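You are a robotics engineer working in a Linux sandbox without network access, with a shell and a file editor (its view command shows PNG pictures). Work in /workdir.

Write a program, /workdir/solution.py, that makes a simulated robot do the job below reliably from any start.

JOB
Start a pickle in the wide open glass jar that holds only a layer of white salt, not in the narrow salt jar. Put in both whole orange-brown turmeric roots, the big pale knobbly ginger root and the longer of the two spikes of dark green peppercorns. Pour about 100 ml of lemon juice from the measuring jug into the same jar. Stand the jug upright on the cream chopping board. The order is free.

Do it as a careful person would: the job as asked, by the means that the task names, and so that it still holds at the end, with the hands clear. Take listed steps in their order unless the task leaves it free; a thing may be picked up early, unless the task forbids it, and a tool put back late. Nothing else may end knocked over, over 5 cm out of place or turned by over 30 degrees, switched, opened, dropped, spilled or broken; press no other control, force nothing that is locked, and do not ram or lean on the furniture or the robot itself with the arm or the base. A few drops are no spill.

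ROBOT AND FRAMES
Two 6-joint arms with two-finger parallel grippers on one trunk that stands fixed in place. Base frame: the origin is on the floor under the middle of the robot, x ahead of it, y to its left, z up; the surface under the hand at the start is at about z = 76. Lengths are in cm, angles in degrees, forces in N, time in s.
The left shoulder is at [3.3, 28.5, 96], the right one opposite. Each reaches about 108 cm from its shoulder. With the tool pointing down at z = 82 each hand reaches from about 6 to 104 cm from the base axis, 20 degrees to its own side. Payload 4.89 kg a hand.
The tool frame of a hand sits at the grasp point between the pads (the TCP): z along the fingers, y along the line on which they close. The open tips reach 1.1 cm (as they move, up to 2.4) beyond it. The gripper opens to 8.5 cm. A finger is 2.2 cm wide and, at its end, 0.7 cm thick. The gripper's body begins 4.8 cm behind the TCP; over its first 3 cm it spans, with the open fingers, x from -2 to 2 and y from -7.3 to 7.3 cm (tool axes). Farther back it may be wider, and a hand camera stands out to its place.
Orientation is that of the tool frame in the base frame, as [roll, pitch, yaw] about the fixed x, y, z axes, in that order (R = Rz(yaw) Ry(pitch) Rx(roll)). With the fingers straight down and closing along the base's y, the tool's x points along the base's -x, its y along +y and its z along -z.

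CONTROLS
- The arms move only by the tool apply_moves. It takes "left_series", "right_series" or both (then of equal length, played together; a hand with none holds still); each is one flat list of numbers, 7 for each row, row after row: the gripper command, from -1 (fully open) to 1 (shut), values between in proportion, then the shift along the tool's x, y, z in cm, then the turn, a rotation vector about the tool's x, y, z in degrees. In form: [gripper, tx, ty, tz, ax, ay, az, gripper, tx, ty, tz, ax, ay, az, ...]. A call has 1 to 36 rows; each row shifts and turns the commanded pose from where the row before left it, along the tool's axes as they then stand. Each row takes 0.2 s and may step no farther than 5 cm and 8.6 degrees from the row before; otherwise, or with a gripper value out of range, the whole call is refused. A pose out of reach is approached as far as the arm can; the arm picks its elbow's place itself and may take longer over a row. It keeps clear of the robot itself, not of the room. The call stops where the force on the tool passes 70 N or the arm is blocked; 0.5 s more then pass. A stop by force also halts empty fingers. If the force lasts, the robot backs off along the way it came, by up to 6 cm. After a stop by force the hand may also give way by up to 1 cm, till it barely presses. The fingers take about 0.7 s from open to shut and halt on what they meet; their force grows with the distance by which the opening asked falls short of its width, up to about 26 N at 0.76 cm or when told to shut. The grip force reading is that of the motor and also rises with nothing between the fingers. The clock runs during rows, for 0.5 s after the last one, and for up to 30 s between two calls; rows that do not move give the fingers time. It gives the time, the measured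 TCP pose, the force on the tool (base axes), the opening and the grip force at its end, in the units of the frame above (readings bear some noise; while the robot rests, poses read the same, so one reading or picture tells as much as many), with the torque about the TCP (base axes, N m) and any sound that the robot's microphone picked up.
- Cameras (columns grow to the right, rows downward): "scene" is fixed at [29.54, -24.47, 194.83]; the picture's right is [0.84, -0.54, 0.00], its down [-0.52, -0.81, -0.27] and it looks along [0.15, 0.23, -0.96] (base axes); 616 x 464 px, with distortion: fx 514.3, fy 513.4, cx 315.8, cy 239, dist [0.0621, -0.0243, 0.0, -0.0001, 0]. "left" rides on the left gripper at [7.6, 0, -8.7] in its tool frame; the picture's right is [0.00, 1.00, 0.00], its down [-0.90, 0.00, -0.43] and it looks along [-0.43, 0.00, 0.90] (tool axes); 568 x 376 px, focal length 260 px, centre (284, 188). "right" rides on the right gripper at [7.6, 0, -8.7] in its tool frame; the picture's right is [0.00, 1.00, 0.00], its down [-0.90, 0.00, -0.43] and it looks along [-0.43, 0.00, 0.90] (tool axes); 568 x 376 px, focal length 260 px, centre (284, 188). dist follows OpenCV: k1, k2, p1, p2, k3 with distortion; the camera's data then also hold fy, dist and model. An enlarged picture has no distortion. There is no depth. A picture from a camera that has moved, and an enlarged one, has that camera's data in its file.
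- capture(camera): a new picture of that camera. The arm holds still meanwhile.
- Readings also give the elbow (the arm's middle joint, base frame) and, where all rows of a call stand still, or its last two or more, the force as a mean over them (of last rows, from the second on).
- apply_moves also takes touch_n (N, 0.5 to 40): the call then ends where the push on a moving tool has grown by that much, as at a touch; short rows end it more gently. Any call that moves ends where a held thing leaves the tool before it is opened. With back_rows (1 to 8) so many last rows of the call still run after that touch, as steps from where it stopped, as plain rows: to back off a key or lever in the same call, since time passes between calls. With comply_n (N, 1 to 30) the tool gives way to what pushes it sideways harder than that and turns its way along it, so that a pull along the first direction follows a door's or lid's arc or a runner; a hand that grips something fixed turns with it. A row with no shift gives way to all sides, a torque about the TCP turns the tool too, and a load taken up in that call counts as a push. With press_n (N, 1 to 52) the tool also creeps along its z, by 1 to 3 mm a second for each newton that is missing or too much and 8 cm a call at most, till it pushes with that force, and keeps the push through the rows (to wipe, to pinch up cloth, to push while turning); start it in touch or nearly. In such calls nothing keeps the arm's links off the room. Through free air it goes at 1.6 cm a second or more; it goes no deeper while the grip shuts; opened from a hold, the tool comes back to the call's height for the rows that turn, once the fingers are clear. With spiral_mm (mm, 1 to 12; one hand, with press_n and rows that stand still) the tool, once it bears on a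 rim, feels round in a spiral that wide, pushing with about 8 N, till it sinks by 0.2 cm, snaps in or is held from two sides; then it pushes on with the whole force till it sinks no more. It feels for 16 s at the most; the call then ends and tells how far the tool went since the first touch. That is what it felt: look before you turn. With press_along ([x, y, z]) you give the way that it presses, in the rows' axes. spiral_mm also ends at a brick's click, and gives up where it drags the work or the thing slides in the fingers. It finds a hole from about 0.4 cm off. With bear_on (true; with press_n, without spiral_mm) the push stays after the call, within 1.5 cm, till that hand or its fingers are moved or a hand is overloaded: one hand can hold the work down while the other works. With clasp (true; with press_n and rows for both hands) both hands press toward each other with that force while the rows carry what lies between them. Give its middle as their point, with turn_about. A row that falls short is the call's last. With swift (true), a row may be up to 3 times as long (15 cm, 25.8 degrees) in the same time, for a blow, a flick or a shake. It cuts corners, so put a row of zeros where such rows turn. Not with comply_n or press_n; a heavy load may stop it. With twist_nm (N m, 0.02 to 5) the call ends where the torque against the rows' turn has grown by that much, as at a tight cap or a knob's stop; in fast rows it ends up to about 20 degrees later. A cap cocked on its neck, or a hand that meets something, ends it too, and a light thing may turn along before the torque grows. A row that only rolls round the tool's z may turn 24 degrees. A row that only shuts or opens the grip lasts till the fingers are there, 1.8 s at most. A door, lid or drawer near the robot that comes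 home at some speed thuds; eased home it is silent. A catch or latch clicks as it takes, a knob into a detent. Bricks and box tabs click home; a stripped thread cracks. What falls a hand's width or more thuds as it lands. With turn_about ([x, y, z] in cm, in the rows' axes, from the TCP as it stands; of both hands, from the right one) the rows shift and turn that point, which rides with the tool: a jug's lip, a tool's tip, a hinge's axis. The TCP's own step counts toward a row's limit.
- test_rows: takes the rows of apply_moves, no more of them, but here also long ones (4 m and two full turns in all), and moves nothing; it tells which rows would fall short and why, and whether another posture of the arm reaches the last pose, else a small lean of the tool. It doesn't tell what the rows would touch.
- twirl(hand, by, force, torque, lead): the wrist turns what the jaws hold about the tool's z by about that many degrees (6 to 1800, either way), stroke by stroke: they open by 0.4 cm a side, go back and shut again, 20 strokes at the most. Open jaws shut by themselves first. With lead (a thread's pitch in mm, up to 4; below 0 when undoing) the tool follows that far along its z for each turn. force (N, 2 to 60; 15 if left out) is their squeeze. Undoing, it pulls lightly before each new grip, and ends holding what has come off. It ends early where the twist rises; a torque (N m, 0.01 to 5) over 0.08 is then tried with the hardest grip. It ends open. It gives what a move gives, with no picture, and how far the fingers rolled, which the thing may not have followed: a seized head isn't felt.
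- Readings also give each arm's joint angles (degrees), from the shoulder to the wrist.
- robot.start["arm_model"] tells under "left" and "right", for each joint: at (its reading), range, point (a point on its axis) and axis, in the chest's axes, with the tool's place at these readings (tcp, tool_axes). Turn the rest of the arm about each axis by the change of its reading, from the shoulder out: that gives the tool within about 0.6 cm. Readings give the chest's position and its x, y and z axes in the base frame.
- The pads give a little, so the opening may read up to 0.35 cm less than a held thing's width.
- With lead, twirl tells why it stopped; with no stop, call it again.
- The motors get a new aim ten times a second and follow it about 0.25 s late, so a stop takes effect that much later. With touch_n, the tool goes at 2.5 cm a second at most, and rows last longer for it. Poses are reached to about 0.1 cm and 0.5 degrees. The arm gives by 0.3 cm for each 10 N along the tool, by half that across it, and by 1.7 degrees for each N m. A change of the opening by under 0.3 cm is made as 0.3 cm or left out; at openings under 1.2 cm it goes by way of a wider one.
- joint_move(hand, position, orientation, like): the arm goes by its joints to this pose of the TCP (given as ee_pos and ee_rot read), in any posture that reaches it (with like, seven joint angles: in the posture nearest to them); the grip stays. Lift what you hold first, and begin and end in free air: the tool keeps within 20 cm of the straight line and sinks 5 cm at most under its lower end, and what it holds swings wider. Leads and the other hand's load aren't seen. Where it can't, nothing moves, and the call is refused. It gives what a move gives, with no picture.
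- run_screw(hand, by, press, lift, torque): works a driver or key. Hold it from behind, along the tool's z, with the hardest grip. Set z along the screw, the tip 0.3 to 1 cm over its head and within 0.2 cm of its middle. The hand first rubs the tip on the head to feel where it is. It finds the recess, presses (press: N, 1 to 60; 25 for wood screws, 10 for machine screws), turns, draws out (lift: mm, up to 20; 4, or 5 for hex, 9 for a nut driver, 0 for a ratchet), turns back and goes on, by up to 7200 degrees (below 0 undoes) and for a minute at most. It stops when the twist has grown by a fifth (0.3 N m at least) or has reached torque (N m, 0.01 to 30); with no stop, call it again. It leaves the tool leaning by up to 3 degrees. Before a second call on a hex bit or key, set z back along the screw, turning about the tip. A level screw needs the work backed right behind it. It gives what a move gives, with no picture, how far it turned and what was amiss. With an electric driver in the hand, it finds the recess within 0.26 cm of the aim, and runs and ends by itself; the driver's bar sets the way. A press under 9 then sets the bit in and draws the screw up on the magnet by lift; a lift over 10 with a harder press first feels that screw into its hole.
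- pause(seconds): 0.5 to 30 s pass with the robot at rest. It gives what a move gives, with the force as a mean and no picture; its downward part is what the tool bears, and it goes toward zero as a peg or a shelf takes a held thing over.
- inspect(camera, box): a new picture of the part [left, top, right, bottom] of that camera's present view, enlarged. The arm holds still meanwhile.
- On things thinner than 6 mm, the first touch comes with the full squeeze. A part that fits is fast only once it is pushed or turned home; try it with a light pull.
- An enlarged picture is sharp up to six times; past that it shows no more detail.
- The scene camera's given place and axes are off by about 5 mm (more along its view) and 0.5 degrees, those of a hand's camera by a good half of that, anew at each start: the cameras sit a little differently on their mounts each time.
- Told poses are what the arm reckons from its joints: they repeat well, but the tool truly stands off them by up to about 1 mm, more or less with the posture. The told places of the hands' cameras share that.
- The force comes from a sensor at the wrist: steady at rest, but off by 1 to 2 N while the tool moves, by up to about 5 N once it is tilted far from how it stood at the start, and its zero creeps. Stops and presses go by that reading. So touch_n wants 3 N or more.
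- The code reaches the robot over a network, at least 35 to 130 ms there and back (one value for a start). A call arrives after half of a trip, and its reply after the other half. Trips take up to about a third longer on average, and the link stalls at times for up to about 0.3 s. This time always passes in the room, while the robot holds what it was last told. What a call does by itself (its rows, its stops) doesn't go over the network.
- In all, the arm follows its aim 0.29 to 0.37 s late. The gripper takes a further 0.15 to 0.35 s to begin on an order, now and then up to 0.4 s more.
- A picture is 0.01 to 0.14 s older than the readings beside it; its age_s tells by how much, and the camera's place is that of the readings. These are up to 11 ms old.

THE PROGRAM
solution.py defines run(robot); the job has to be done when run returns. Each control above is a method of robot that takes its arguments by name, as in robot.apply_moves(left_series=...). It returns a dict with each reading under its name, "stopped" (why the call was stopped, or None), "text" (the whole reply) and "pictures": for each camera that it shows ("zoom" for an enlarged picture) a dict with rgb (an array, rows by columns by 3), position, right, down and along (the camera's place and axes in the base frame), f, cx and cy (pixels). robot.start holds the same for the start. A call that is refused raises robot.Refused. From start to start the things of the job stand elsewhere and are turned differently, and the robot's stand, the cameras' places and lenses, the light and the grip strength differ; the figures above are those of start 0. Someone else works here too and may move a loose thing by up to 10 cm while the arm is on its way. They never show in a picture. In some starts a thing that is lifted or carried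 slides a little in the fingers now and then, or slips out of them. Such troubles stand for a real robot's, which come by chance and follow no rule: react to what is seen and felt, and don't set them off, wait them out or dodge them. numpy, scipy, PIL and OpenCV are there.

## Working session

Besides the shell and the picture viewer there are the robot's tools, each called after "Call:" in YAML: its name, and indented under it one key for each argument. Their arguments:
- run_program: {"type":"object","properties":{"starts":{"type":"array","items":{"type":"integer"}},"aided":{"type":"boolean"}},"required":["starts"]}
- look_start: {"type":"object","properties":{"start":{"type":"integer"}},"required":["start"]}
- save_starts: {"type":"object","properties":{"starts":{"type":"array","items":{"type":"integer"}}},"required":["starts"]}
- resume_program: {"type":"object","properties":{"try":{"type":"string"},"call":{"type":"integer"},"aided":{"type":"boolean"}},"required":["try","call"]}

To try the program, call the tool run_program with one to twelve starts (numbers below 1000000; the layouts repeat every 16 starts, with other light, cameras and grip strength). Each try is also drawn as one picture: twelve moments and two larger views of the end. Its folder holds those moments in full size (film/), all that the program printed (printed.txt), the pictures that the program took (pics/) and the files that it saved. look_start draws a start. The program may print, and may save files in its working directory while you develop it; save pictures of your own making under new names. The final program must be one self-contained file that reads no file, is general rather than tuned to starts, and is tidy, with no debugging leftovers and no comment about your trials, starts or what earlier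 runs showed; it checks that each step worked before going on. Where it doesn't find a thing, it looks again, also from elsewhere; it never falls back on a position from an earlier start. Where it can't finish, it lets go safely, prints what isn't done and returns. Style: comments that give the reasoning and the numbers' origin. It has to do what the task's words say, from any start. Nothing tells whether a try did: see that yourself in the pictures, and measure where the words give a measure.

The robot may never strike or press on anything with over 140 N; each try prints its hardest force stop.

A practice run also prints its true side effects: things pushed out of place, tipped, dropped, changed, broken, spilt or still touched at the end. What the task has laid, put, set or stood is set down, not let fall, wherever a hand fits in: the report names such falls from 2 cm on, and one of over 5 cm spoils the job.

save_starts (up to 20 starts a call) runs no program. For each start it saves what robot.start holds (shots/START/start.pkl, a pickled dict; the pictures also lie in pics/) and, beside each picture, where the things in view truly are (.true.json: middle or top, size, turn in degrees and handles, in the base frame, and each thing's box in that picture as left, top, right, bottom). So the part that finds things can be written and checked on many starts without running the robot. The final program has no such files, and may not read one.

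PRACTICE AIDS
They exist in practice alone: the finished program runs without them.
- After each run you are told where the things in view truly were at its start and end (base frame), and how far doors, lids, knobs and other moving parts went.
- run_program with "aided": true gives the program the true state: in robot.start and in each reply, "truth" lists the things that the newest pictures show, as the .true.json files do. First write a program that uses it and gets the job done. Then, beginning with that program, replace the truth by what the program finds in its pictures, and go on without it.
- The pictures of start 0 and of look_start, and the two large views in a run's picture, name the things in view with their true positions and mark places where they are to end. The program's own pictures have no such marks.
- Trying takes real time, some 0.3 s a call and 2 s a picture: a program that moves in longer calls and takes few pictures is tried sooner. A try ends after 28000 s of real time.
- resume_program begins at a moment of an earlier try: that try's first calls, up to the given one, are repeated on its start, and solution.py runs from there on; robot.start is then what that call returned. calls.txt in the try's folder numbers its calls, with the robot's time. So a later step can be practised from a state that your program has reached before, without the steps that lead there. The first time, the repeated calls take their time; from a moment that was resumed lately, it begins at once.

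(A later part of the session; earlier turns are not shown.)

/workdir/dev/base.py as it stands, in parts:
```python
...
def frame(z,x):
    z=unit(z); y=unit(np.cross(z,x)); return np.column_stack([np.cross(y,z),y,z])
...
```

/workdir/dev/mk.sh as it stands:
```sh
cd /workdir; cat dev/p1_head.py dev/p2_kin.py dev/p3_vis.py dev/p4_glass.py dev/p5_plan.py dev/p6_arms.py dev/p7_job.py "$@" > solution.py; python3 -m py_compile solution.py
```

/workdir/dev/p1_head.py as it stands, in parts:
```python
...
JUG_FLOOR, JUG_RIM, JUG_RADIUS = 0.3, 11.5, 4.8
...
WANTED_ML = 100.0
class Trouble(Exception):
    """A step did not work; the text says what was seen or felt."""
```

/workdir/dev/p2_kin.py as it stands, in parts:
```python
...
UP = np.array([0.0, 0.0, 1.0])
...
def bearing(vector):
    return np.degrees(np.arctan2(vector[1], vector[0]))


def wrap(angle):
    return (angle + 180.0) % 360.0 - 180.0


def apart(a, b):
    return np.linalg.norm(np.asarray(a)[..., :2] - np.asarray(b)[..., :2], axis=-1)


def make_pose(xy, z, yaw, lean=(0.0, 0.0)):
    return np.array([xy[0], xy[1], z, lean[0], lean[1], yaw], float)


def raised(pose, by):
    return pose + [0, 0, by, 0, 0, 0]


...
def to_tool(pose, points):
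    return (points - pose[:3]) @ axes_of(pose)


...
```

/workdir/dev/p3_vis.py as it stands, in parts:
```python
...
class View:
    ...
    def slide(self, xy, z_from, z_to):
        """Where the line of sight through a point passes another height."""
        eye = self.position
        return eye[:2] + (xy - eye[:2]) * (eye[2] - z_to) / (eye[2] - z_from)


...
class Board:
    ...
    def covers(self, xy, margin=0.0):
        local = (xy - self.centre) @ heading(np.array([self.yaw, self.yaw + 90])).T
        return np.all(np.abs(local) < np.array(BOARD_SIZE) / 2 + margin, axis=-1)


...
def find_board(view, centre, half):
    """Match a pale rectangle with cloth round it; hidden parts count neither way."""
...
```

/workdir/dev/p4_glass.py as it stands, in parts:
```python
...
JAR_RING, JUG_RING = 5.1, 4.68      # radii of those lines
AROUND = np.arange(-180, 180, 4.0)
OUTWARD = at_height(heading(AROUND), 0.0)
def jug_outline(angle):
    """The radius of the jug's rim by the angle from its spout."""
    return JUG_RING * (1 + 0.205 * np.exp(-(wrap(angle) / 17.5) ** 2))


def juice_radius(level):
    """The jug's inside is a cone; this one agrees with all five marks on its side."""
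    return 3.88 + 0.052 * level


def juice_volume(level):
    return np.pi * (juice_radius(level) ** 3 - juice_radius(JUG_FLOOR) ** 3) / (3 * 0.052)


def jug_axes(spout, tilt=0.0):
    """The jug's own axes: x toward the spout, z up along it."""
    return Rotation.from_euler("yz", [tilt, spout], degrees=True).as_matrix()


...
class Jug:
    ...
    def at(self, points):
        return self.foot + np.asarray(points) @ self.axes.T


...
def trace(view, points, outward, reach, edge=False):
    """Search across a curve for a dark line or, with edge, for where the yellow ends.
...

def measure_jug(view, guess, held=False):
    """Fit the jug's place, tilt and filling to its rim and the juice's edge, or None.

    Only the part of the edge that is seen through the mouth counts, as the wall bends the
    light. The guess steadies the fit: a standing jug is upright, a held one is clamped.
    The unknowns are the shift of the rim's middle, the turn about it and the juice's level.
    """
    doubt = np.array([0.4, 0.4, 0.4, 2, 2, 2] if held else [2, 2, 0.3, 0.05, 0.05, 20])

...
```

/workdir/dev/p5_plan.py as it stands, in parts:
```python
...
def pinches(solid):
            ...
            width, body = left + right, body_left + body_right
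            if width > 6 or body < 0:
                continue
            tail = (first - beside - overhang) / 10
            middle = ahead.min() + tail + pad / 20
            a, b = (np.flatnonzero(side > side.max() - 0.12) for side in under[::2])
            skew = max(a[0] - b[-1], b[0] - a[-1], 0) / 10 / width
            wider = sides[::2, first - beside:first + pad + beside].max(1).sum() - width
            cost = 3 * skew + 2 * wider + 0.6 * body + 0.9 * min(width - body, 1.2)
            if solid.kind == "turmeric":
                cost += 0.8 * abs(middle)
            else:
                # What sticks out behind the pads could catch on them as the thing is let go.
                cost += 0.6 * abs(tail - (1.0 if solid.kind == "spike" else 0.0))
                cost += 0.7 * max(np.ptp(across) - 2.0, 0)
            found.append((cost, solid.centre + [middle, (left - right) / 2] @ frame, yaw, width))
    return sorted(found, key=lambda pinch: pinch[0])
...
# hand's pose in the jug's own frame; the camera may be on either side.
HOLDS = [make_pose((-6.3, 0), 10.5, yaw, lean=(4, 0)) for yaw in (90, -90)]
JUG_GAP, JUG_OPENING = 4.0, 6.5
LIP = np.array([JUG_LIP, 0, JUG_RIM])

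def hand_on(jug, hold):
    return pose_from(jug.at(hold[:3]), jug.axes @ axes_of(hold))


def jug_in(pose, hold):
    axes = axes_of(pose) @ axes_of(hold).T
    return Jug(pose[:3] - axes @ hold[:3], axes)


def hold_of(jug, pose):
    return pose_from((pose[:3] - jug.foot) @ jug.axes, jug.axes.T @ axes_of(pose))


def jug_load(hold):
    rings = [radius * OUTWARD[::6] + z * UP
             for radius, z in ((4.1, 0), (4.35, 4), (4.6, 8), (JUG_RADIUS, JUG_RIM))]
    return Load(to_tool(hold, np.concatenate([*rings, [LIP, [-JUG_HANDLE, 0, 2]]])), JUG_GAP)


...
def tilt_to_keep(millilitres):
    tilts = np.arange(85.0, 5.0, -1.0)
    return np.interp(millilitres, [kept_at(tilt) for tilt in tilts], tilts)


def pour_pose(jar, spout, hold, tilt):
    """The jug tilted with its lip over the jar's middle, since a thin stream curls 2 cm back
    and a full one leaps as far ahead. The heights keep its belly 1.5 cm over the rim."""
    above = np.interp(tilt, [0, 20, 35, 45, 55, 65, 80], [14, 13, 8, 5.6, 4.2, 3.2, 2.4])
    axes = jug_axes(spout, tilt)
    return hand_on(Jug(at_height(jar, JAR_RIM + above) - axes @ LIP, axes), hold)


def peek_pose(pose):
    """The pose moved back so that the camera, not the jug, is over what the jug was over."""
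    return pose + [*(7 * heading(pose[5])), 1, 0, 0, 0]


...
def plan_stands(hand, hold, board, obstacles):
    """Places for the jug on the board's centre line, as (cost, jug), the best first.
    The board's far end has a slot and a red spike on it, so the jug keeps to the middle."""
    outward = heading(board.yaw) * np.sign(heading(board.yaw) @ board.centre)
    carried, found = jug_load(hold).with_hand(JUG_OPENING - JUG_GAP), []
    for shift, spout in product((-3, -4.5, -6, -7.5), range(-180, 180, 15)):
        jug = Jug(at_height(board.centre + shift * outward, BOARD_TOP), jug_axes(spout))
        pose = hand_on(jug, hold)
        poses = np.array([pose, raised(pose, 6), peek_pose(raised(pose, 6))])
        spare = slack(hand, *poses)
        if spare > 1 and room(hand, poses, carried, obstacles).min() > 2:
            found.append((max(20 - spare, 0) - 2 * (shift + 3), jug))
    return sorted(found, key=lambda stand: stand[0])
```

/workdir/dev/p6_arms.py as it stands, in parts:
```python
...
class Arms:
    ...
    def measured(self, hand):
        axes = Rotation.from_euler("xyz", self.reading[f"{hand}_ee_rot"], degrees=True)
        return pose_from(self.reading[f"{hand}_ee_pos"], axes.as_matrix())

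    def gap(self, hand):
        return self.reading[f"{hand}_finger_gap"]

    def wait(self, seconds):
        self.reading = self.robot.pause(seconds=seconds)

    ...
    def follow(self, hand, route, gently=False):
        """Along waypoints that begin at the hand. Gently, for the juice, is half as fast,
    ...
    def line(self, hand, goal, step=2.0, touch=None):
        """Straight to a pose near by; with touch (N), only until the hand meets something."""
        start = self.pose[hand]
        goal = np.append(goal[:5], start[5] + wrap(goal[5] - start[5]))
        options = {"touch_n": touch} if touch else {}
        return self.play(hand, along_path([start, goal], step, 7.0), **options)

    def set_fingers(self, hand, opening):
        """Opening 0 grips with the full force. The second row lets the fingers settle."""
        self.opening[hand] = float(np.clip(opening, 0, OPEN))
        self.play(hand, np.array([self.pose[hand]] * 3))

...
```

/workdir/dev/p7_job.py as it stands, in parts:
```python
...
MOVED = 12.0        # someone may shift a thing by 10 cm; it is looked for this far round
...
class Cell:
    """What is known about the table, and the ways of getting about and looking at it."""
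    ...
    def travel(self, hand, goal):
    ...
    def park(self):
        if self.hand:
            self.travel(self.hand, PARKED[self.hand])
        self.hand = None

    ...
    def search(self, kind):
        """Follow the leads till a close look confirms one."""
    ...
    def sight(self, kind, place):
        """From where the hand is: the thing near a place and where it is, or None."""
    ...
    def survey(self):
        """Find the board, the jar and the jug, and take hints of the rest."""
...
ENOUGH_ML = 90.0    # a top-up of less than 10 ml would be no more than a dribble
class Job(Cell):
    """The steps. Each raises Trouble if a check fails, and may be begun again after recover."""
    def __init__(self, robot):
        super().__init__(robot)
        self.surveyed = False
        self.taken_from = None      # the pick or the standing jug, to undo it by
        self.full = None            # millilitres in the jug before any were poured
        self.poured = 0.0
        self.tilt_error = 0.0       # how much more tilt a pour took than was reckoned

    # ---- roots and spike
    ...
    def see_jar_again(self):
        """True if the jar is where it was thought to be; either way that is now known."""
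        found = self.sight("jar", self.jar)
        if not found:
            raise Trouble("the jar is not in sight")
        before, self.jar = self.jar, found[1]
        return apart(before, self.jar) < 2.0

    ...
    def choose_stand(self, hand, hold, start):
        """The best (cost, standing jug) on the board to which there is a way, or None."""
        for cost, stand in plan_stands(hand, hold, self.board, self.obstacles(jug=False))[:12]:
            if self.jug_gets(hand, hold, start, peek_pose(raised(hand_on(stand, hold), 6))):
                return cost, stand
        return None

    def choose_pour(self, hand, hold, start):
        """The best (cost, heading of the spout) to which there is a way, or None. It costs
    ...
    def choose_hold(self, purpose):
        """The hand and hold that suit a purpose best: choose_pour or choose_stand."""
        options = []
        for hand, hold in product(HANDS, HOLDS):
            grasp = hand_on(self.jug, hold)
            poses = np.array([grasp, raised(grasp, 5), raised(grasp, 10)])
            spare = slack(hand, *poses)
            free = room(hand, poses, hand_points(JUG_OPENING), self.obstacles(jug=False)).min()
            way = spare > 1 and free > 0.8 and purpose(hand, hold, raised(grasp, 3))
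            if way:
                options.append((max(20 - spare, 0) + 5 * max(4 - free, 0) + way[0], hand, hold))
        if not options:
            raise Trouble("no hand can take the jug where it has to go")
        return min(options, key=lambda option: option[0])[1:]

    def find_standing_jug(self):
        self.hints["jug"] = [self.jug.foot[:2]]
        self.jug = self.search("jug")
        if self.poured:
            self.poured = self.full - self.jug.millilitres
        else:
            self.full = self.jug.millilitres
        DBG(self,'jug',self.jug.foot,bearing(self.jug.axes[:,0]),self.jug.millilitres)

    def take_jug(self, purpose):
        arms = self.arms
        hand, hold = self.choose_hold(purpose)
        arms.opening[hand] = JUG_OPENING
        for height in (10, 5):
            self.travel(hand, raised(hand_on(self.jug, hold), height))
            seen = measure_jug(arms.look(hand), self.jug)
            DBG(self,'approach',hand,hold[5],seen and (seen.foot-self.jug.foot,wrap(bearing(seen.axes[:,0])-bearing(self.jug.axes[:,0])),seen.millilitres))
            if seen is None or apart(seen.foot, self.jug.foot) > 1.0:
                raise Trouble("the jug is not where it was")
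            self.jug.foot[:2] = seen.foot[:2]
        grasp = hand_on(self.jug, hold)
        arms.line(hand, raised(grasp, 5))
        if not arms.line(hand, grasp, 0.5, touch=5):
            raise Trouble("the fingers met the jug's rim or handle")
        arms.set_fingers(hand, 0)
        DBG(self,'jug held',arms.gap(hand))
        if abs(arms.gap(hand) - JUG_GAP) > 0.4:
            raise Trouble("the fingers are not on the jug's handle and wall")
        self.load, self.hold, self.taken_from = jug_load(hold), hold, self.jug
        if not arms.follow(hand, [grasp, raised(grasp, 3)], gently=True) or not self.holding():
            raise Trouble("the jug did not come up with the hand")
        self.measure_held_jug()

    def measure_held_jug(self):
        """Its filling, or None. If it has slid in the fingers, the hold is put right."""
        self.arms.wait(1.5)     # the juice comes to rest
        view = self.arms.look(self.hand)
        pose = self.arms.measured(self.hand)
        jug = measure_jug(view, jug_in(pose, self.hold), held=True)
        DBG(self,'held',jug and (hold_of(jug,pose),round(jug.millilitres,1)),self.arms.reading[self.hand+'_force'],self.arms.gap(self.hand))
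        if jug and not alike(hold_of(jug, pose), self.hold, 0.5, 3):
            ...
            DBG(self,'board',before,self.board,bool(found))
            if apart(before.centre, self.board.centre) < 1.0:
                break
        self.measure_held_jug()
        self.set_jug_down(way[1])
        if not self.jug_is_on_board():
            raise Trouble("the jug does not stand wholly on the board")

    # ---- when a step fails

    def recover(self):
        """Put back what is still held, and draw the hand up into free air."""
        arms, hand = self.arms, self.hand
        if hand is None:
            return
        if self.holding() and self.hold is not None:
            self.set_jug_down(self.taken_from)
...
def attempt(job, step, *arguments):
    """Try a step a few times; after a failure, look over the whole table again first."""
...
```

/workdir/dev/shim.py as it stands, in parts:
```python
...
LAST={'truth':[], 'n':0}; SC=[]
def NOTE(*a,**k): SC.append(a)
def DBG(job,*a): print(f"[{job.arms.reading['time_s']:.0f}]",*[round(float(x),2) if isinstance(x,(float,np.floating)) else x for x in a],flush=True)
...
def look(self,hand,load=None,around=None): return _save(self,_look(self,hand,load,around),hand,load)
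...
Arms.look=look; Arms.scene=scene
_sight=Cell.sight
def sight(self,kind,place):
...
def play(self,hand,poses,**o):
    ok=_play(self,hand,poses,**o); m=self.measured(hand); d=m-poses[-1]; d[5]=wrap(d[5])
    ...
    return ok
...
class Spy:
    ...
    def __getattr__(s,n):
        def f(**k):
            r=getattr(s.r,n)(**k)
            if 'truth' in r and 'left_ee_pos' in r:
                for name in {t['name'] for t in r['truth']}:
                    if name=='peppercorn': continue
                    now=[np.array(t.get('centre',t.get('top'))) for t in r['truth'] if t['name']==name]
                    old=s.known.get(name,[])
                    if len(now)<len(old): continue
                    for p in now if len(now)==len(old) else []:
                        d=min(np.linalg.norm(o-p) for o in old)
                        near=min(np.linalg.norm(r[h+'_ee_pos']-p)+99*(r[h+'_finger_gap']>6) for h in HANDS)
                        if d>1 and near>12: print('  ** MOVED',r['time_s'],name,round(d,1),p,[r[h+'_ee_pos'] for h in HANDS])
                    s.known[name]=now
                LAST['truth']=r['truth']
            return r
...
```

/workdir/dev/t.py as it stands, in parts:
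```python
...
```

View /workdir/v/m.png

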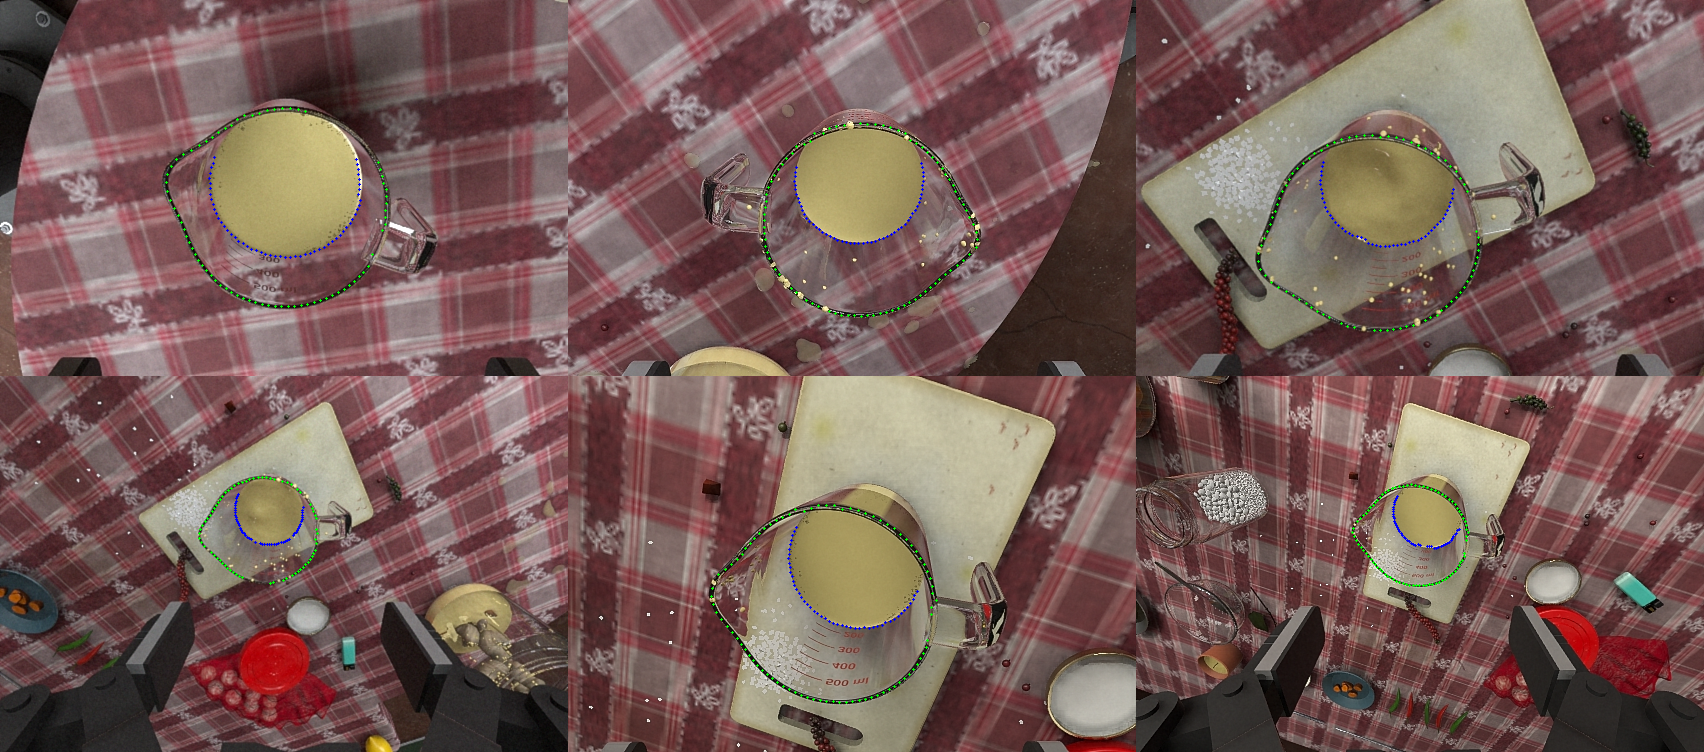

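```bash
cd /workdir/dev; python3 - <<'EOF'
s=open('p5_plan.py').read()
s=s.replace("HOLDS = [make_pose((-6.3, 0), 10.5, yaw, lean=(4, 0)) for yaw in (90, -90)]","HOLDS = [make_pose((-6.25, 0), 9.1, yaw, lean=(3.5, 0)) for yaw in (90, -90)]")
a=s.index('def hold_of('); b=s.index('def jug_load(')
s=s[:a]+s[b:]
s=s.replace("cost = 3 * skew + 2 * wider + 0.6 * body + 0.9 * min(width - body, 1.2)","cost = 3 * skew + 2 * wider + 0.6 * body + 1.8 * min(width - body, 1.2)")
open('p5_plan.py','w').write(s)

s=open('p7_job.py').read()
a=s.index('    def find_standing_jug('); b=s.index('    # ---- when a step fails')
s=s[:a]+'''    def find_standing_jug(self):
        """Measure the jug from above, and with that how much has been poured."""
        self.hints["jug"] = [self.jug.foot[:2]]
        self.jug = self.search("jug")
        if self.last_tilt is None:
            self.full = self.jug.millilitres
        self.poured = self.full - self.jug.millilitres
        DBG(self,'jug',self.jug.foot,bearing(self.jug.axes[:,0]),self.jug.millilitres,self.poured)

    def take_jug(self, purpose):
        arms = self.arms
        hand, hold = self.choose_hold(purpose)
        arms.opening[hand] = JUG_OPENING
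        self.travel(hand, raised(hand_on(self.jug, hold), ABOVE_HOLD))
        seen = measure_jug(arms.look(hand), self.jug)
        DBG(self,'approach',hand,hold[5],seen and (seen.foot-self.jug.foot,wrap(bearing(seen.axes[:,0])-bearing(self.jug.axes[:,0])),seen.millilitres))
        if seen is None or apart(seen.foot, self.jug.foot) > 1.0:
            raise Trouble("the jug is not where it was")
        self.jug.foot[:2] = seen.foot[:2]
        grasp = hand_on(self.jug, hold)
        arms.line(hand, raised(grasp, ABOVE_HOLD))
        if not arms.line(hand, grasp, 0.5, touch=5):
            raise Trouble("the fingers met the jug's rim or handle")
        arms.set_fingers(hand, 0)
        self.check_clamp()
        self.load, self.hold, self.taken_from = jug_load(hold), hold, self.jug
        arms.follow(hand, [grasp, raised(grasp, 3)], gently=True)
        self.check_clamp()

    def check_clamp(self):
        """A jug that has slid down to the handle's bend, and can pivot there, shows in the gap."""
        DBG(self,'clamp',self.arms.gap(self.hand),INHAND(self))
        if abs(self.arms.gap(self.hand) - JUG_GAP) > 0.2:
            raise Trouble("the fingers are not flat on the jug's handle and wall")

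    def bring_over_jar(self):
        """Returns the heading of the spout."""
        for _ in range(3):
            way = self.choose_pour(self.hand, self.hold, self.arms.pose[self.hand])
            if way is None:
                break
            self.travel(self.hand, peek_pose(pour_pose(self.jar, way[1], self.hold, 0)))
            if self.see_jar_again():
                self.travel(self.hand, pour_pose(self.jar, way[1], self.hold, 0))
                return way[1]
        raise Trouble("the jug cannot be brought over the jar")

    def tip(self, spout, tilts):
        poses = [pour_pose(self.jar, spout, self.hold, tilt) for tilt in tilts]
        return self.arms.play(self.hand, np.array([self.arms.pose[self.hand], *poses]))

    def pour_once(self, spout):
        """Tilt till the jug can keep only what is to stay. The flowing part is one call, so
        that the link cannot stall it: 3 s on the way, 2.4 s to run off, and briskly back."""
        now, last = self.full - self.poured, tilt_to_keep(self.full - WANTED_ML)
        if self.last_tilt is not None:      # a top-up: add the tilt that the last pour lacked
            last += np.clip(self.last_tilt - tilt_to_keep(now), 0, 2.5)
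        dry = tilt_to_keep(now) - 10
        if not self.tip(spout, np.linspace(0, dry, 17)[1:]):
            done = False
        else:
            self.last_tilt = last
            done = self.tip(spout, [*np.linspace(dry, last, 16), *[last] * 12, *np.linspace(last, dry, 8)])
        DBG(self,'poured',spout,now,last,INHAND(self))
        tilt = np.degrees(np.arccos(np.clip(jug_in(self.arms.pose[self.hand], self.hold).axes[2, 2], -1, 1)))
        if not (self.tip(spout, np.linspace(tilt, 0, 21)[1:]) and done):
            raise Trouble("the arm was stopped while it poured")

    def pour(self):
        for _ in range(4):
            self.find_standing_jug()
            if self.poured >= ENOUGH_ML:
                return
            self.take_jug(self.choose_pour)
            spout = self.bring_over_jar()
            self.check_clamp()
            self.pour_once(spout)
            # If this hand does not reach the board, the other one takes over from the table.
            self.set_jug_down(self.bring_over_board() or self.taken_from)
        raise Trouble(f"only {self.poured:.0f} ml have run out")

    def bring_over_board(self):
        """Returns the jug as it is to stand there, or None if this hand does not reach."""
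        for _ in range(3):
            way = self.choose_stand(self.hand, self.hold, self.arms.pose[self.hand])
            if way is None:
                break
            self.travel(self.hand, peek_pose(raised(hand_on(way[1], self.hold), ABOVE_HOLD)))
            found = self.sight("board", self.board.centre)
            self.board = found[0] if found else self.board
            DBG(self,'board',found,way[1].foot,INHAND(self))
            if self.board.covers(way[1].foot[:2], -5.5):
                return way[1]
        return None

    def set_jug_down(self, stand):
        """Lower it till it bears on something, which must be at the height expected."""
        arms, hand = self.arms, self.hand
        pose = hand_on(stand, self.hold)
        self.travel(hand, raised(pose, 3))
        touched = not arms.line(hand, raised(pose, -1), 0.15, touch=4)
        DBG(self,'set',touched,arms.pose[hand][2]-pose[2],arms.reading[hand+'_force'],INHAND(self))
        if not touched or not -0.5 < arms.pose[hand][2] - pose[2] < 2.5:
            arms.line(hand, raised(pose, 3), 0.5)
            raise Trouble("the jug did not touch down where it should")
        RELEASE(self)
        arms.set_fingers(hand, JUG_OPENING)
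        self.load = self.hold = None
        self.jug = stand
        arms.line(hand, raised(pose, ABOVE_HOLD), 1.0)
        WATCH(self)

    def jug_is_on_board(self):
        self.find_standing_jug()
        self.board = find_board(self.arms.look(self.hand), self.board.centre, MOVED) or self.board
        return self.board.covers(self.jug.foot[:2], -4.0)       # the radius of its foot

    def stand_jug(self):
        if self.jug_is_on_board():
            return
        self.take_jug(self.choose_stand)
        stand = self.bring_over_board()
        if stand is None:
            raise Trouble("the jug cannot be brought over the board")
        self.set_jug_down(stand)
        if not self.jug_is_on_board():
            raise Trouble("the jug does not stand wholly on the board")

'''+s[b:]
s=s.replace("        self.tilt_error = 0.0       # how much more tilt a pour took than was reckoned\n","        self.last_tilt = None       # of the latest pour\n")
s=s.replace("peek_pose(raised(hand_on(stand, hold), 6))","peek_pose(raised(hand_on(stand, hold), ABOVE_HOLD))")
s=s.replace("poses = np.array([grasp, raised(grasp, 5), raised(grasp, 10)])","poses = np.linspace(grasp, raised(grasp, ABOVE_HOLD), 3)")
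open('p7_job.py','w').write(s)
s=open('p5_plan.py').read()
s=s.replace("JUG_GAP, JUG_OPENING = 4.0, 6.5\n","JUG_GAP, JUG_OPENING = 3.95, 6.5\nABOVE_HOLD = 7.0        # from there the open fingers are 2.5 cm over the rim\n")
s=s.replace("poses = np.array([pose, raised(pose, 6), peek_pose(raised(pose, 6))])","poses = np.array([pose, raised(pose, ABOVE_HOLD), peek_pose(raised(pose, ABOVE_HOLD))])")
open('p5_plan.py','w').write(s)

s=open('p4_glass.py').read()
a=s.index('def measure_jug(')
s=s[:a]+'''def measure_jug(view, guess):
    """Fit a standing jug's place, turn and filling to its rim and the juice's edge, or None.

    Only the part of the edge that is seen through the mouth counts, as the wall bends the
    light. The unknowns are the jug's shift, its turn and the juice's level.
    """
    def moved(p):
        return Jug(guess.foot + p[:3], jug_axes(p[3]) @ guess.axes, juice_volume(p[4]))

    def from_axis(jug, points, level):
        """Where the points are seen at a level of the jug, in its own frame."""
        seen_at = view.slide(points[:, :2], points[:, 2:], jug.foot[2] + level)
        return (seen_at - jug.foot[:2]) @ jug.axes[:2, :2]

    def trace_juice(jug, level, reach):
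        ring = jug.at(level * UP) + juice_radius(level) * OUTWARD
        points, clear = trace(view, ring, OUTWARD, reach, edge=True)
        return points, clear * (apart(from_axis(jug, ring, JUG_RIM), [0, 0]) < JUG_RING - 0.5)

    def misfit(p, rim, edge):
        rim, edge = from_axis(moved(p), rim, JUG_RIM), from_axis(moved(p), edge, p[4])
        off = np.concatenate([apart(rim, [0, 0]) - jug_outline(bearing(rim.T)),
                              apart(edge, [0, 0]) - juice_radius(p[4])])
        return np.append(np.arctan(off / 0.1), p[:4] / [2, 2, 0.3, 20])     # strays count little

    p = np.zeros(5)
    p[4] = max(np.arange(0.6, 10.6, 0.2), key=lambda level: trace_juice(guess, level, 0.1)[1].sum())
    for reach in (0.4, 0.4, 0.2):
        jug = moved(p)
        outline = jug.at(jug_outline(AROUND)[:, None] * OUTWARD + JUG_RIM * UP)
        rim, rim_clear = trace(view, outline, OUTWARD @ jug.axes.T, reach)
        edge, edge_clear = trace_juice(jug, p[4], reach)
        rim, edge = rim[rim_clear > 0.15], edge[edge_clear > 0.12]
        fit = least_squares(misfit, p, args=(rim, edge))
        p = fit.x
    close = np.abs(fit.fun[:-4]) < 0.7
    NOTE('measure_jug',len(rim),close[:len(rim)].sum(),len(edge),close[len(rim):].sum(),p,juice_volume(p[4]),rim=rim,edge=edge)
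    return moved(p) if close[:len(rim)].sum() >= 32 and close[len(rim):].sum() >= 10 else None
'''
open('p4_glass.py','w').write(s)
s=open('shim.py').read()
s=s.replace("_sight=Cell.sight",'''def TRUE(n): return [t for t in LAST['truth'] if t['name']==n]
def INHAND(job):
    t=TRUE('measuring jug'); p=job.arms.measured(job.hand)
    return t and (to_tool(p,np.array(t[0]['centre'])),to_tool(p,np.array(t[0]['handles'][0])),t[0]['tilt'])
def RELEASE(job): pass
def WATCH(job): pass
_sight=Cell.sight''')
s=s.replace("if name=='peppercorn': continue","if name in ('peppercorn','garlic bulb'): continue")
s=s.replace("if d>1 and near>12:","if d>1 and near>12 and not any(apart(p,j)<6 for j in s.known.get('wide jar',[]) if name!='wide jar'):")
open('shim.py','w').write(s)
EOF
cat > exp1.py <<'EOF'

def SHOW(job,tag):
    DBG(job,tag,[(t['centre'],t['yaw'],t['tilt'],t['foot_top_z']) for t in TRUE('measuring jug')],[(t['top'],t['yaw']) for t in TRUE('chopping board')],job.arms.gap(job.hand),job.arms.reading[job.hand+'_force'],job.arms.measured(job.hand)[:3])
def RELEASE(job):
    print(job.arms.reading['text'][:400])
    SHOW(job,'touch'); job.arms.wait(1); SHOW(job,'wait')
    for w in (3.7,4.0,4.3,4.8,5.5,6.5):
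        job.arms.set_fingers(job.hand,w); SHOW(job,f'open {w}')
def WATCH(job):
    for k in range(5): job.arms.wait(.5); SHOW(job,'watch')
def _run(robot):
    job=Job(robot); job.align_camera=lambda h:None
    job.survey(); job.surveyed=True
    attempt(job,job.put_in,'spike'); attempt(job,job.pour); attempt(job,job.stand_jug); job.park(); print('end')
EOF
sh mk.sh dev/shim.py dev/exp1.py; cd ..; python3 dev/t.py | cut -c150-
```

```text
59.5, -4.0, 82.4]]} (array([52.98, -0.27, 76.07]), np.float64(302.0053281584717)) [[75, 69, 57, 49, array([ 0.04, -0.02,  0.07, -2.21,  6.16]), 302.0]]
59.0, -4.1, 82.4]]} (array([52.96,  0.43, 76.04]), np.float64(131.57959046234907)) [[84, 66, 54, 54, array([ 0.04, -0.01,  0.04, -0.34,  2.96]), 131.6]]
[82.4, -15.7, 83.5]]} (array([ 89.64, -17.5 ,  77.06]), np.float64(94.80435363126423)) [[81, 80, 51, 33, array([-0.13, -0.08,  0.26,  0.08,  2.24]), 94.8]]
[82.5, -14.3, 83.3]]} (array([ 88.94, -17.99,  77.08]), np.float64(152.45409389798036)) [[70, 60, 51, 27, array([-0.1 , -0.05,  0.28,  0.29,  3.37]), 152.5]]
87.0, 14.3, 83.2]]} (array([92.97,  9.94, 77.09]), np.float64(165.29378768539326)) [[86, 83, 48, 45, array([-0.14, -0.05,  0.29,  1.11,  3.62]), 165.3]]
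87.0, 14.3, 83.2]]} (array([92.96,  9.91, 77.12]), np.float64(162.08384442639039)) [[86, 80, 46, 26, array([-0.15, -0.08,  0.32, -1.98,  3.56]), 162.1]]
```

Call:
run_program:
  starts: [4,5]
  aided: true

```text
start 4: the program ran to its end; ended at 135 s after 53 calls; force stops 0; side effects: jug is still touched; picture: runs/013_start4/film.png
truly, at the start (base frame, cm): turmeric root middle [62.5, -13.2, 76.8], turned -36.0 degrees; wide jar middle [71.9, 11.9, 83.6], turned -177.0 degrees; turmeric root middle [41.8, -37.9, 76.8], turned 24.0 degrees; ginger root middle [70.4, -23.0, 77.4], turned -10.0 degrees; green pepper spike middle [83.0, -17.9, 77.4], turned -176.0 degrees; measuring jug middle [54.0, -0.9, 81.8], turned -30.0 degrees; chopping board top [89.8, -17.8, 76.8], turned 88.0 degrees
truly, at the end (base frame, cm): turmeric root middle [62.5, -13.2, 76.8], turned -36.0 degrees; wide jar middle [71.9, 11.9, 83.6], turned -177.0 degrees; turmeric root middle [41.8, -37.9, 76.8], turned 24.0 degrees; ginger root middle [70.4, -23.0, 77.4], turned -10.0 degrees; green pepper spike middle [72.9, 11.3, 78.0], turned -32.0 degrees; measuring jug middle [54.1, -0.8, 81.9], turned -23.0 degrees; chopping board top [89.8, -17.8, 76.8], turned 88.0 degrees; green pepper spike middle [74.5, -12.2, 76.5], turned 90.0 degrees; peppercorn middle [75.8, -13.8, 76.3], turned 90.0 degrees; gold lid middle [92.9, -0.2, 76.5], turned 110.0 degrees; lighter middle [90.6, 10.1, 76.6], turned 68.0 degrees; chopping board middle [91.3, -17.8, 76.4], turned 88.0 degrees; red lid middle [101.3, 3.7, 78.4], turned 98.0 degrees
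truly, parts that move: lighter button slides from 0 (shut) to 4 (open) mm: -0 at the start, -0 to -0 on the way, -0 at the end
KeyError: 'top' 320 s real 4 s cpu

start 5: the program ran to its end; ended at 374 s after 218 calls; force stops 0; side effects: jug is still touched; picture: runs/013_start5/film.png
truly, at the start (base frame, cm): turmeric root middle [45.2, -0.3, 76.8], turned -64.0 degrees; wide jar middle [67.2, 20.9, 83.6], turned -88.0 degrees; turmeric root middle [59.2, -19.8, 76.8], turned -47.0 degrees; ginger root middle [56.5, -2.6, 77.4], turned 44.0 degrees; green pepper spike middle [89.7, -10.4, 77.4], turned 122.0 degrees; measuring jug middle [42.7, 12.9, 81.8], turned -110.0 degrees; chopping board top [84.8, -7.8, 76.8], turned 88.0 degrees
truly, at the end (base frame, cm): turmeric root middle [45.2, -0.3, 76.8], turned -64.0 degrees; wide jar middle [67.2, 20.9, 83.6], turned -88.0 degrees; turmeric root middle [59.2, -19.8, 76.8], turned -47.0 degrees; ginger root middle [56.5, -2.6, 77.4], turned 44.0 degrees; measuring jug middle [82.9, -7.2, 82.7], turned 108.0 degrees; chopping board top [84.8, -7.8, 76.8], turned 88.0 degrees; chopping board middle [86.3, -7.8, 76.4], turned 88.0 degrees; peppercorn middle [78.5, 9.4, 76.3], turned 90.0 degrees; green pepper spike middle [69.5, -2.2, 76.5], turned 90.0 degrees; peppercorn middle [79.4, 9.8, 76.3], turned 90.0 degrees; gold lid middle [87.9, 9.8, 76.5], turned 110.0 degrees; peppercorn middle [71.2, 10.9, 76.3], turned 90.0 degrees; turmeric end middle [82.2, -19.5, 76.5], turned 90.0 degrees; red pepper spike middle [100.5, -5.1, 77.0], turned 90.0 degrees; peppercorn middle [77.1, 16.3, 76.3], turned 90.0 degrees; red lid middle [96.3, 13.7, 78.4], turned 98.0 degrees
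truly, parts that move: lighter button slides from 0 (shut) to 4 (open) mm: -0 at the start, -0 to -0 on the way, -0 at the end
Trouble: the jar is not in sight.
Trouble: the jar is not in sight.
Trouble: the jar is not in sight.
Trouble: the jar is not in sight.
KeyError: 'top' 286 s real 13 s cpu
```

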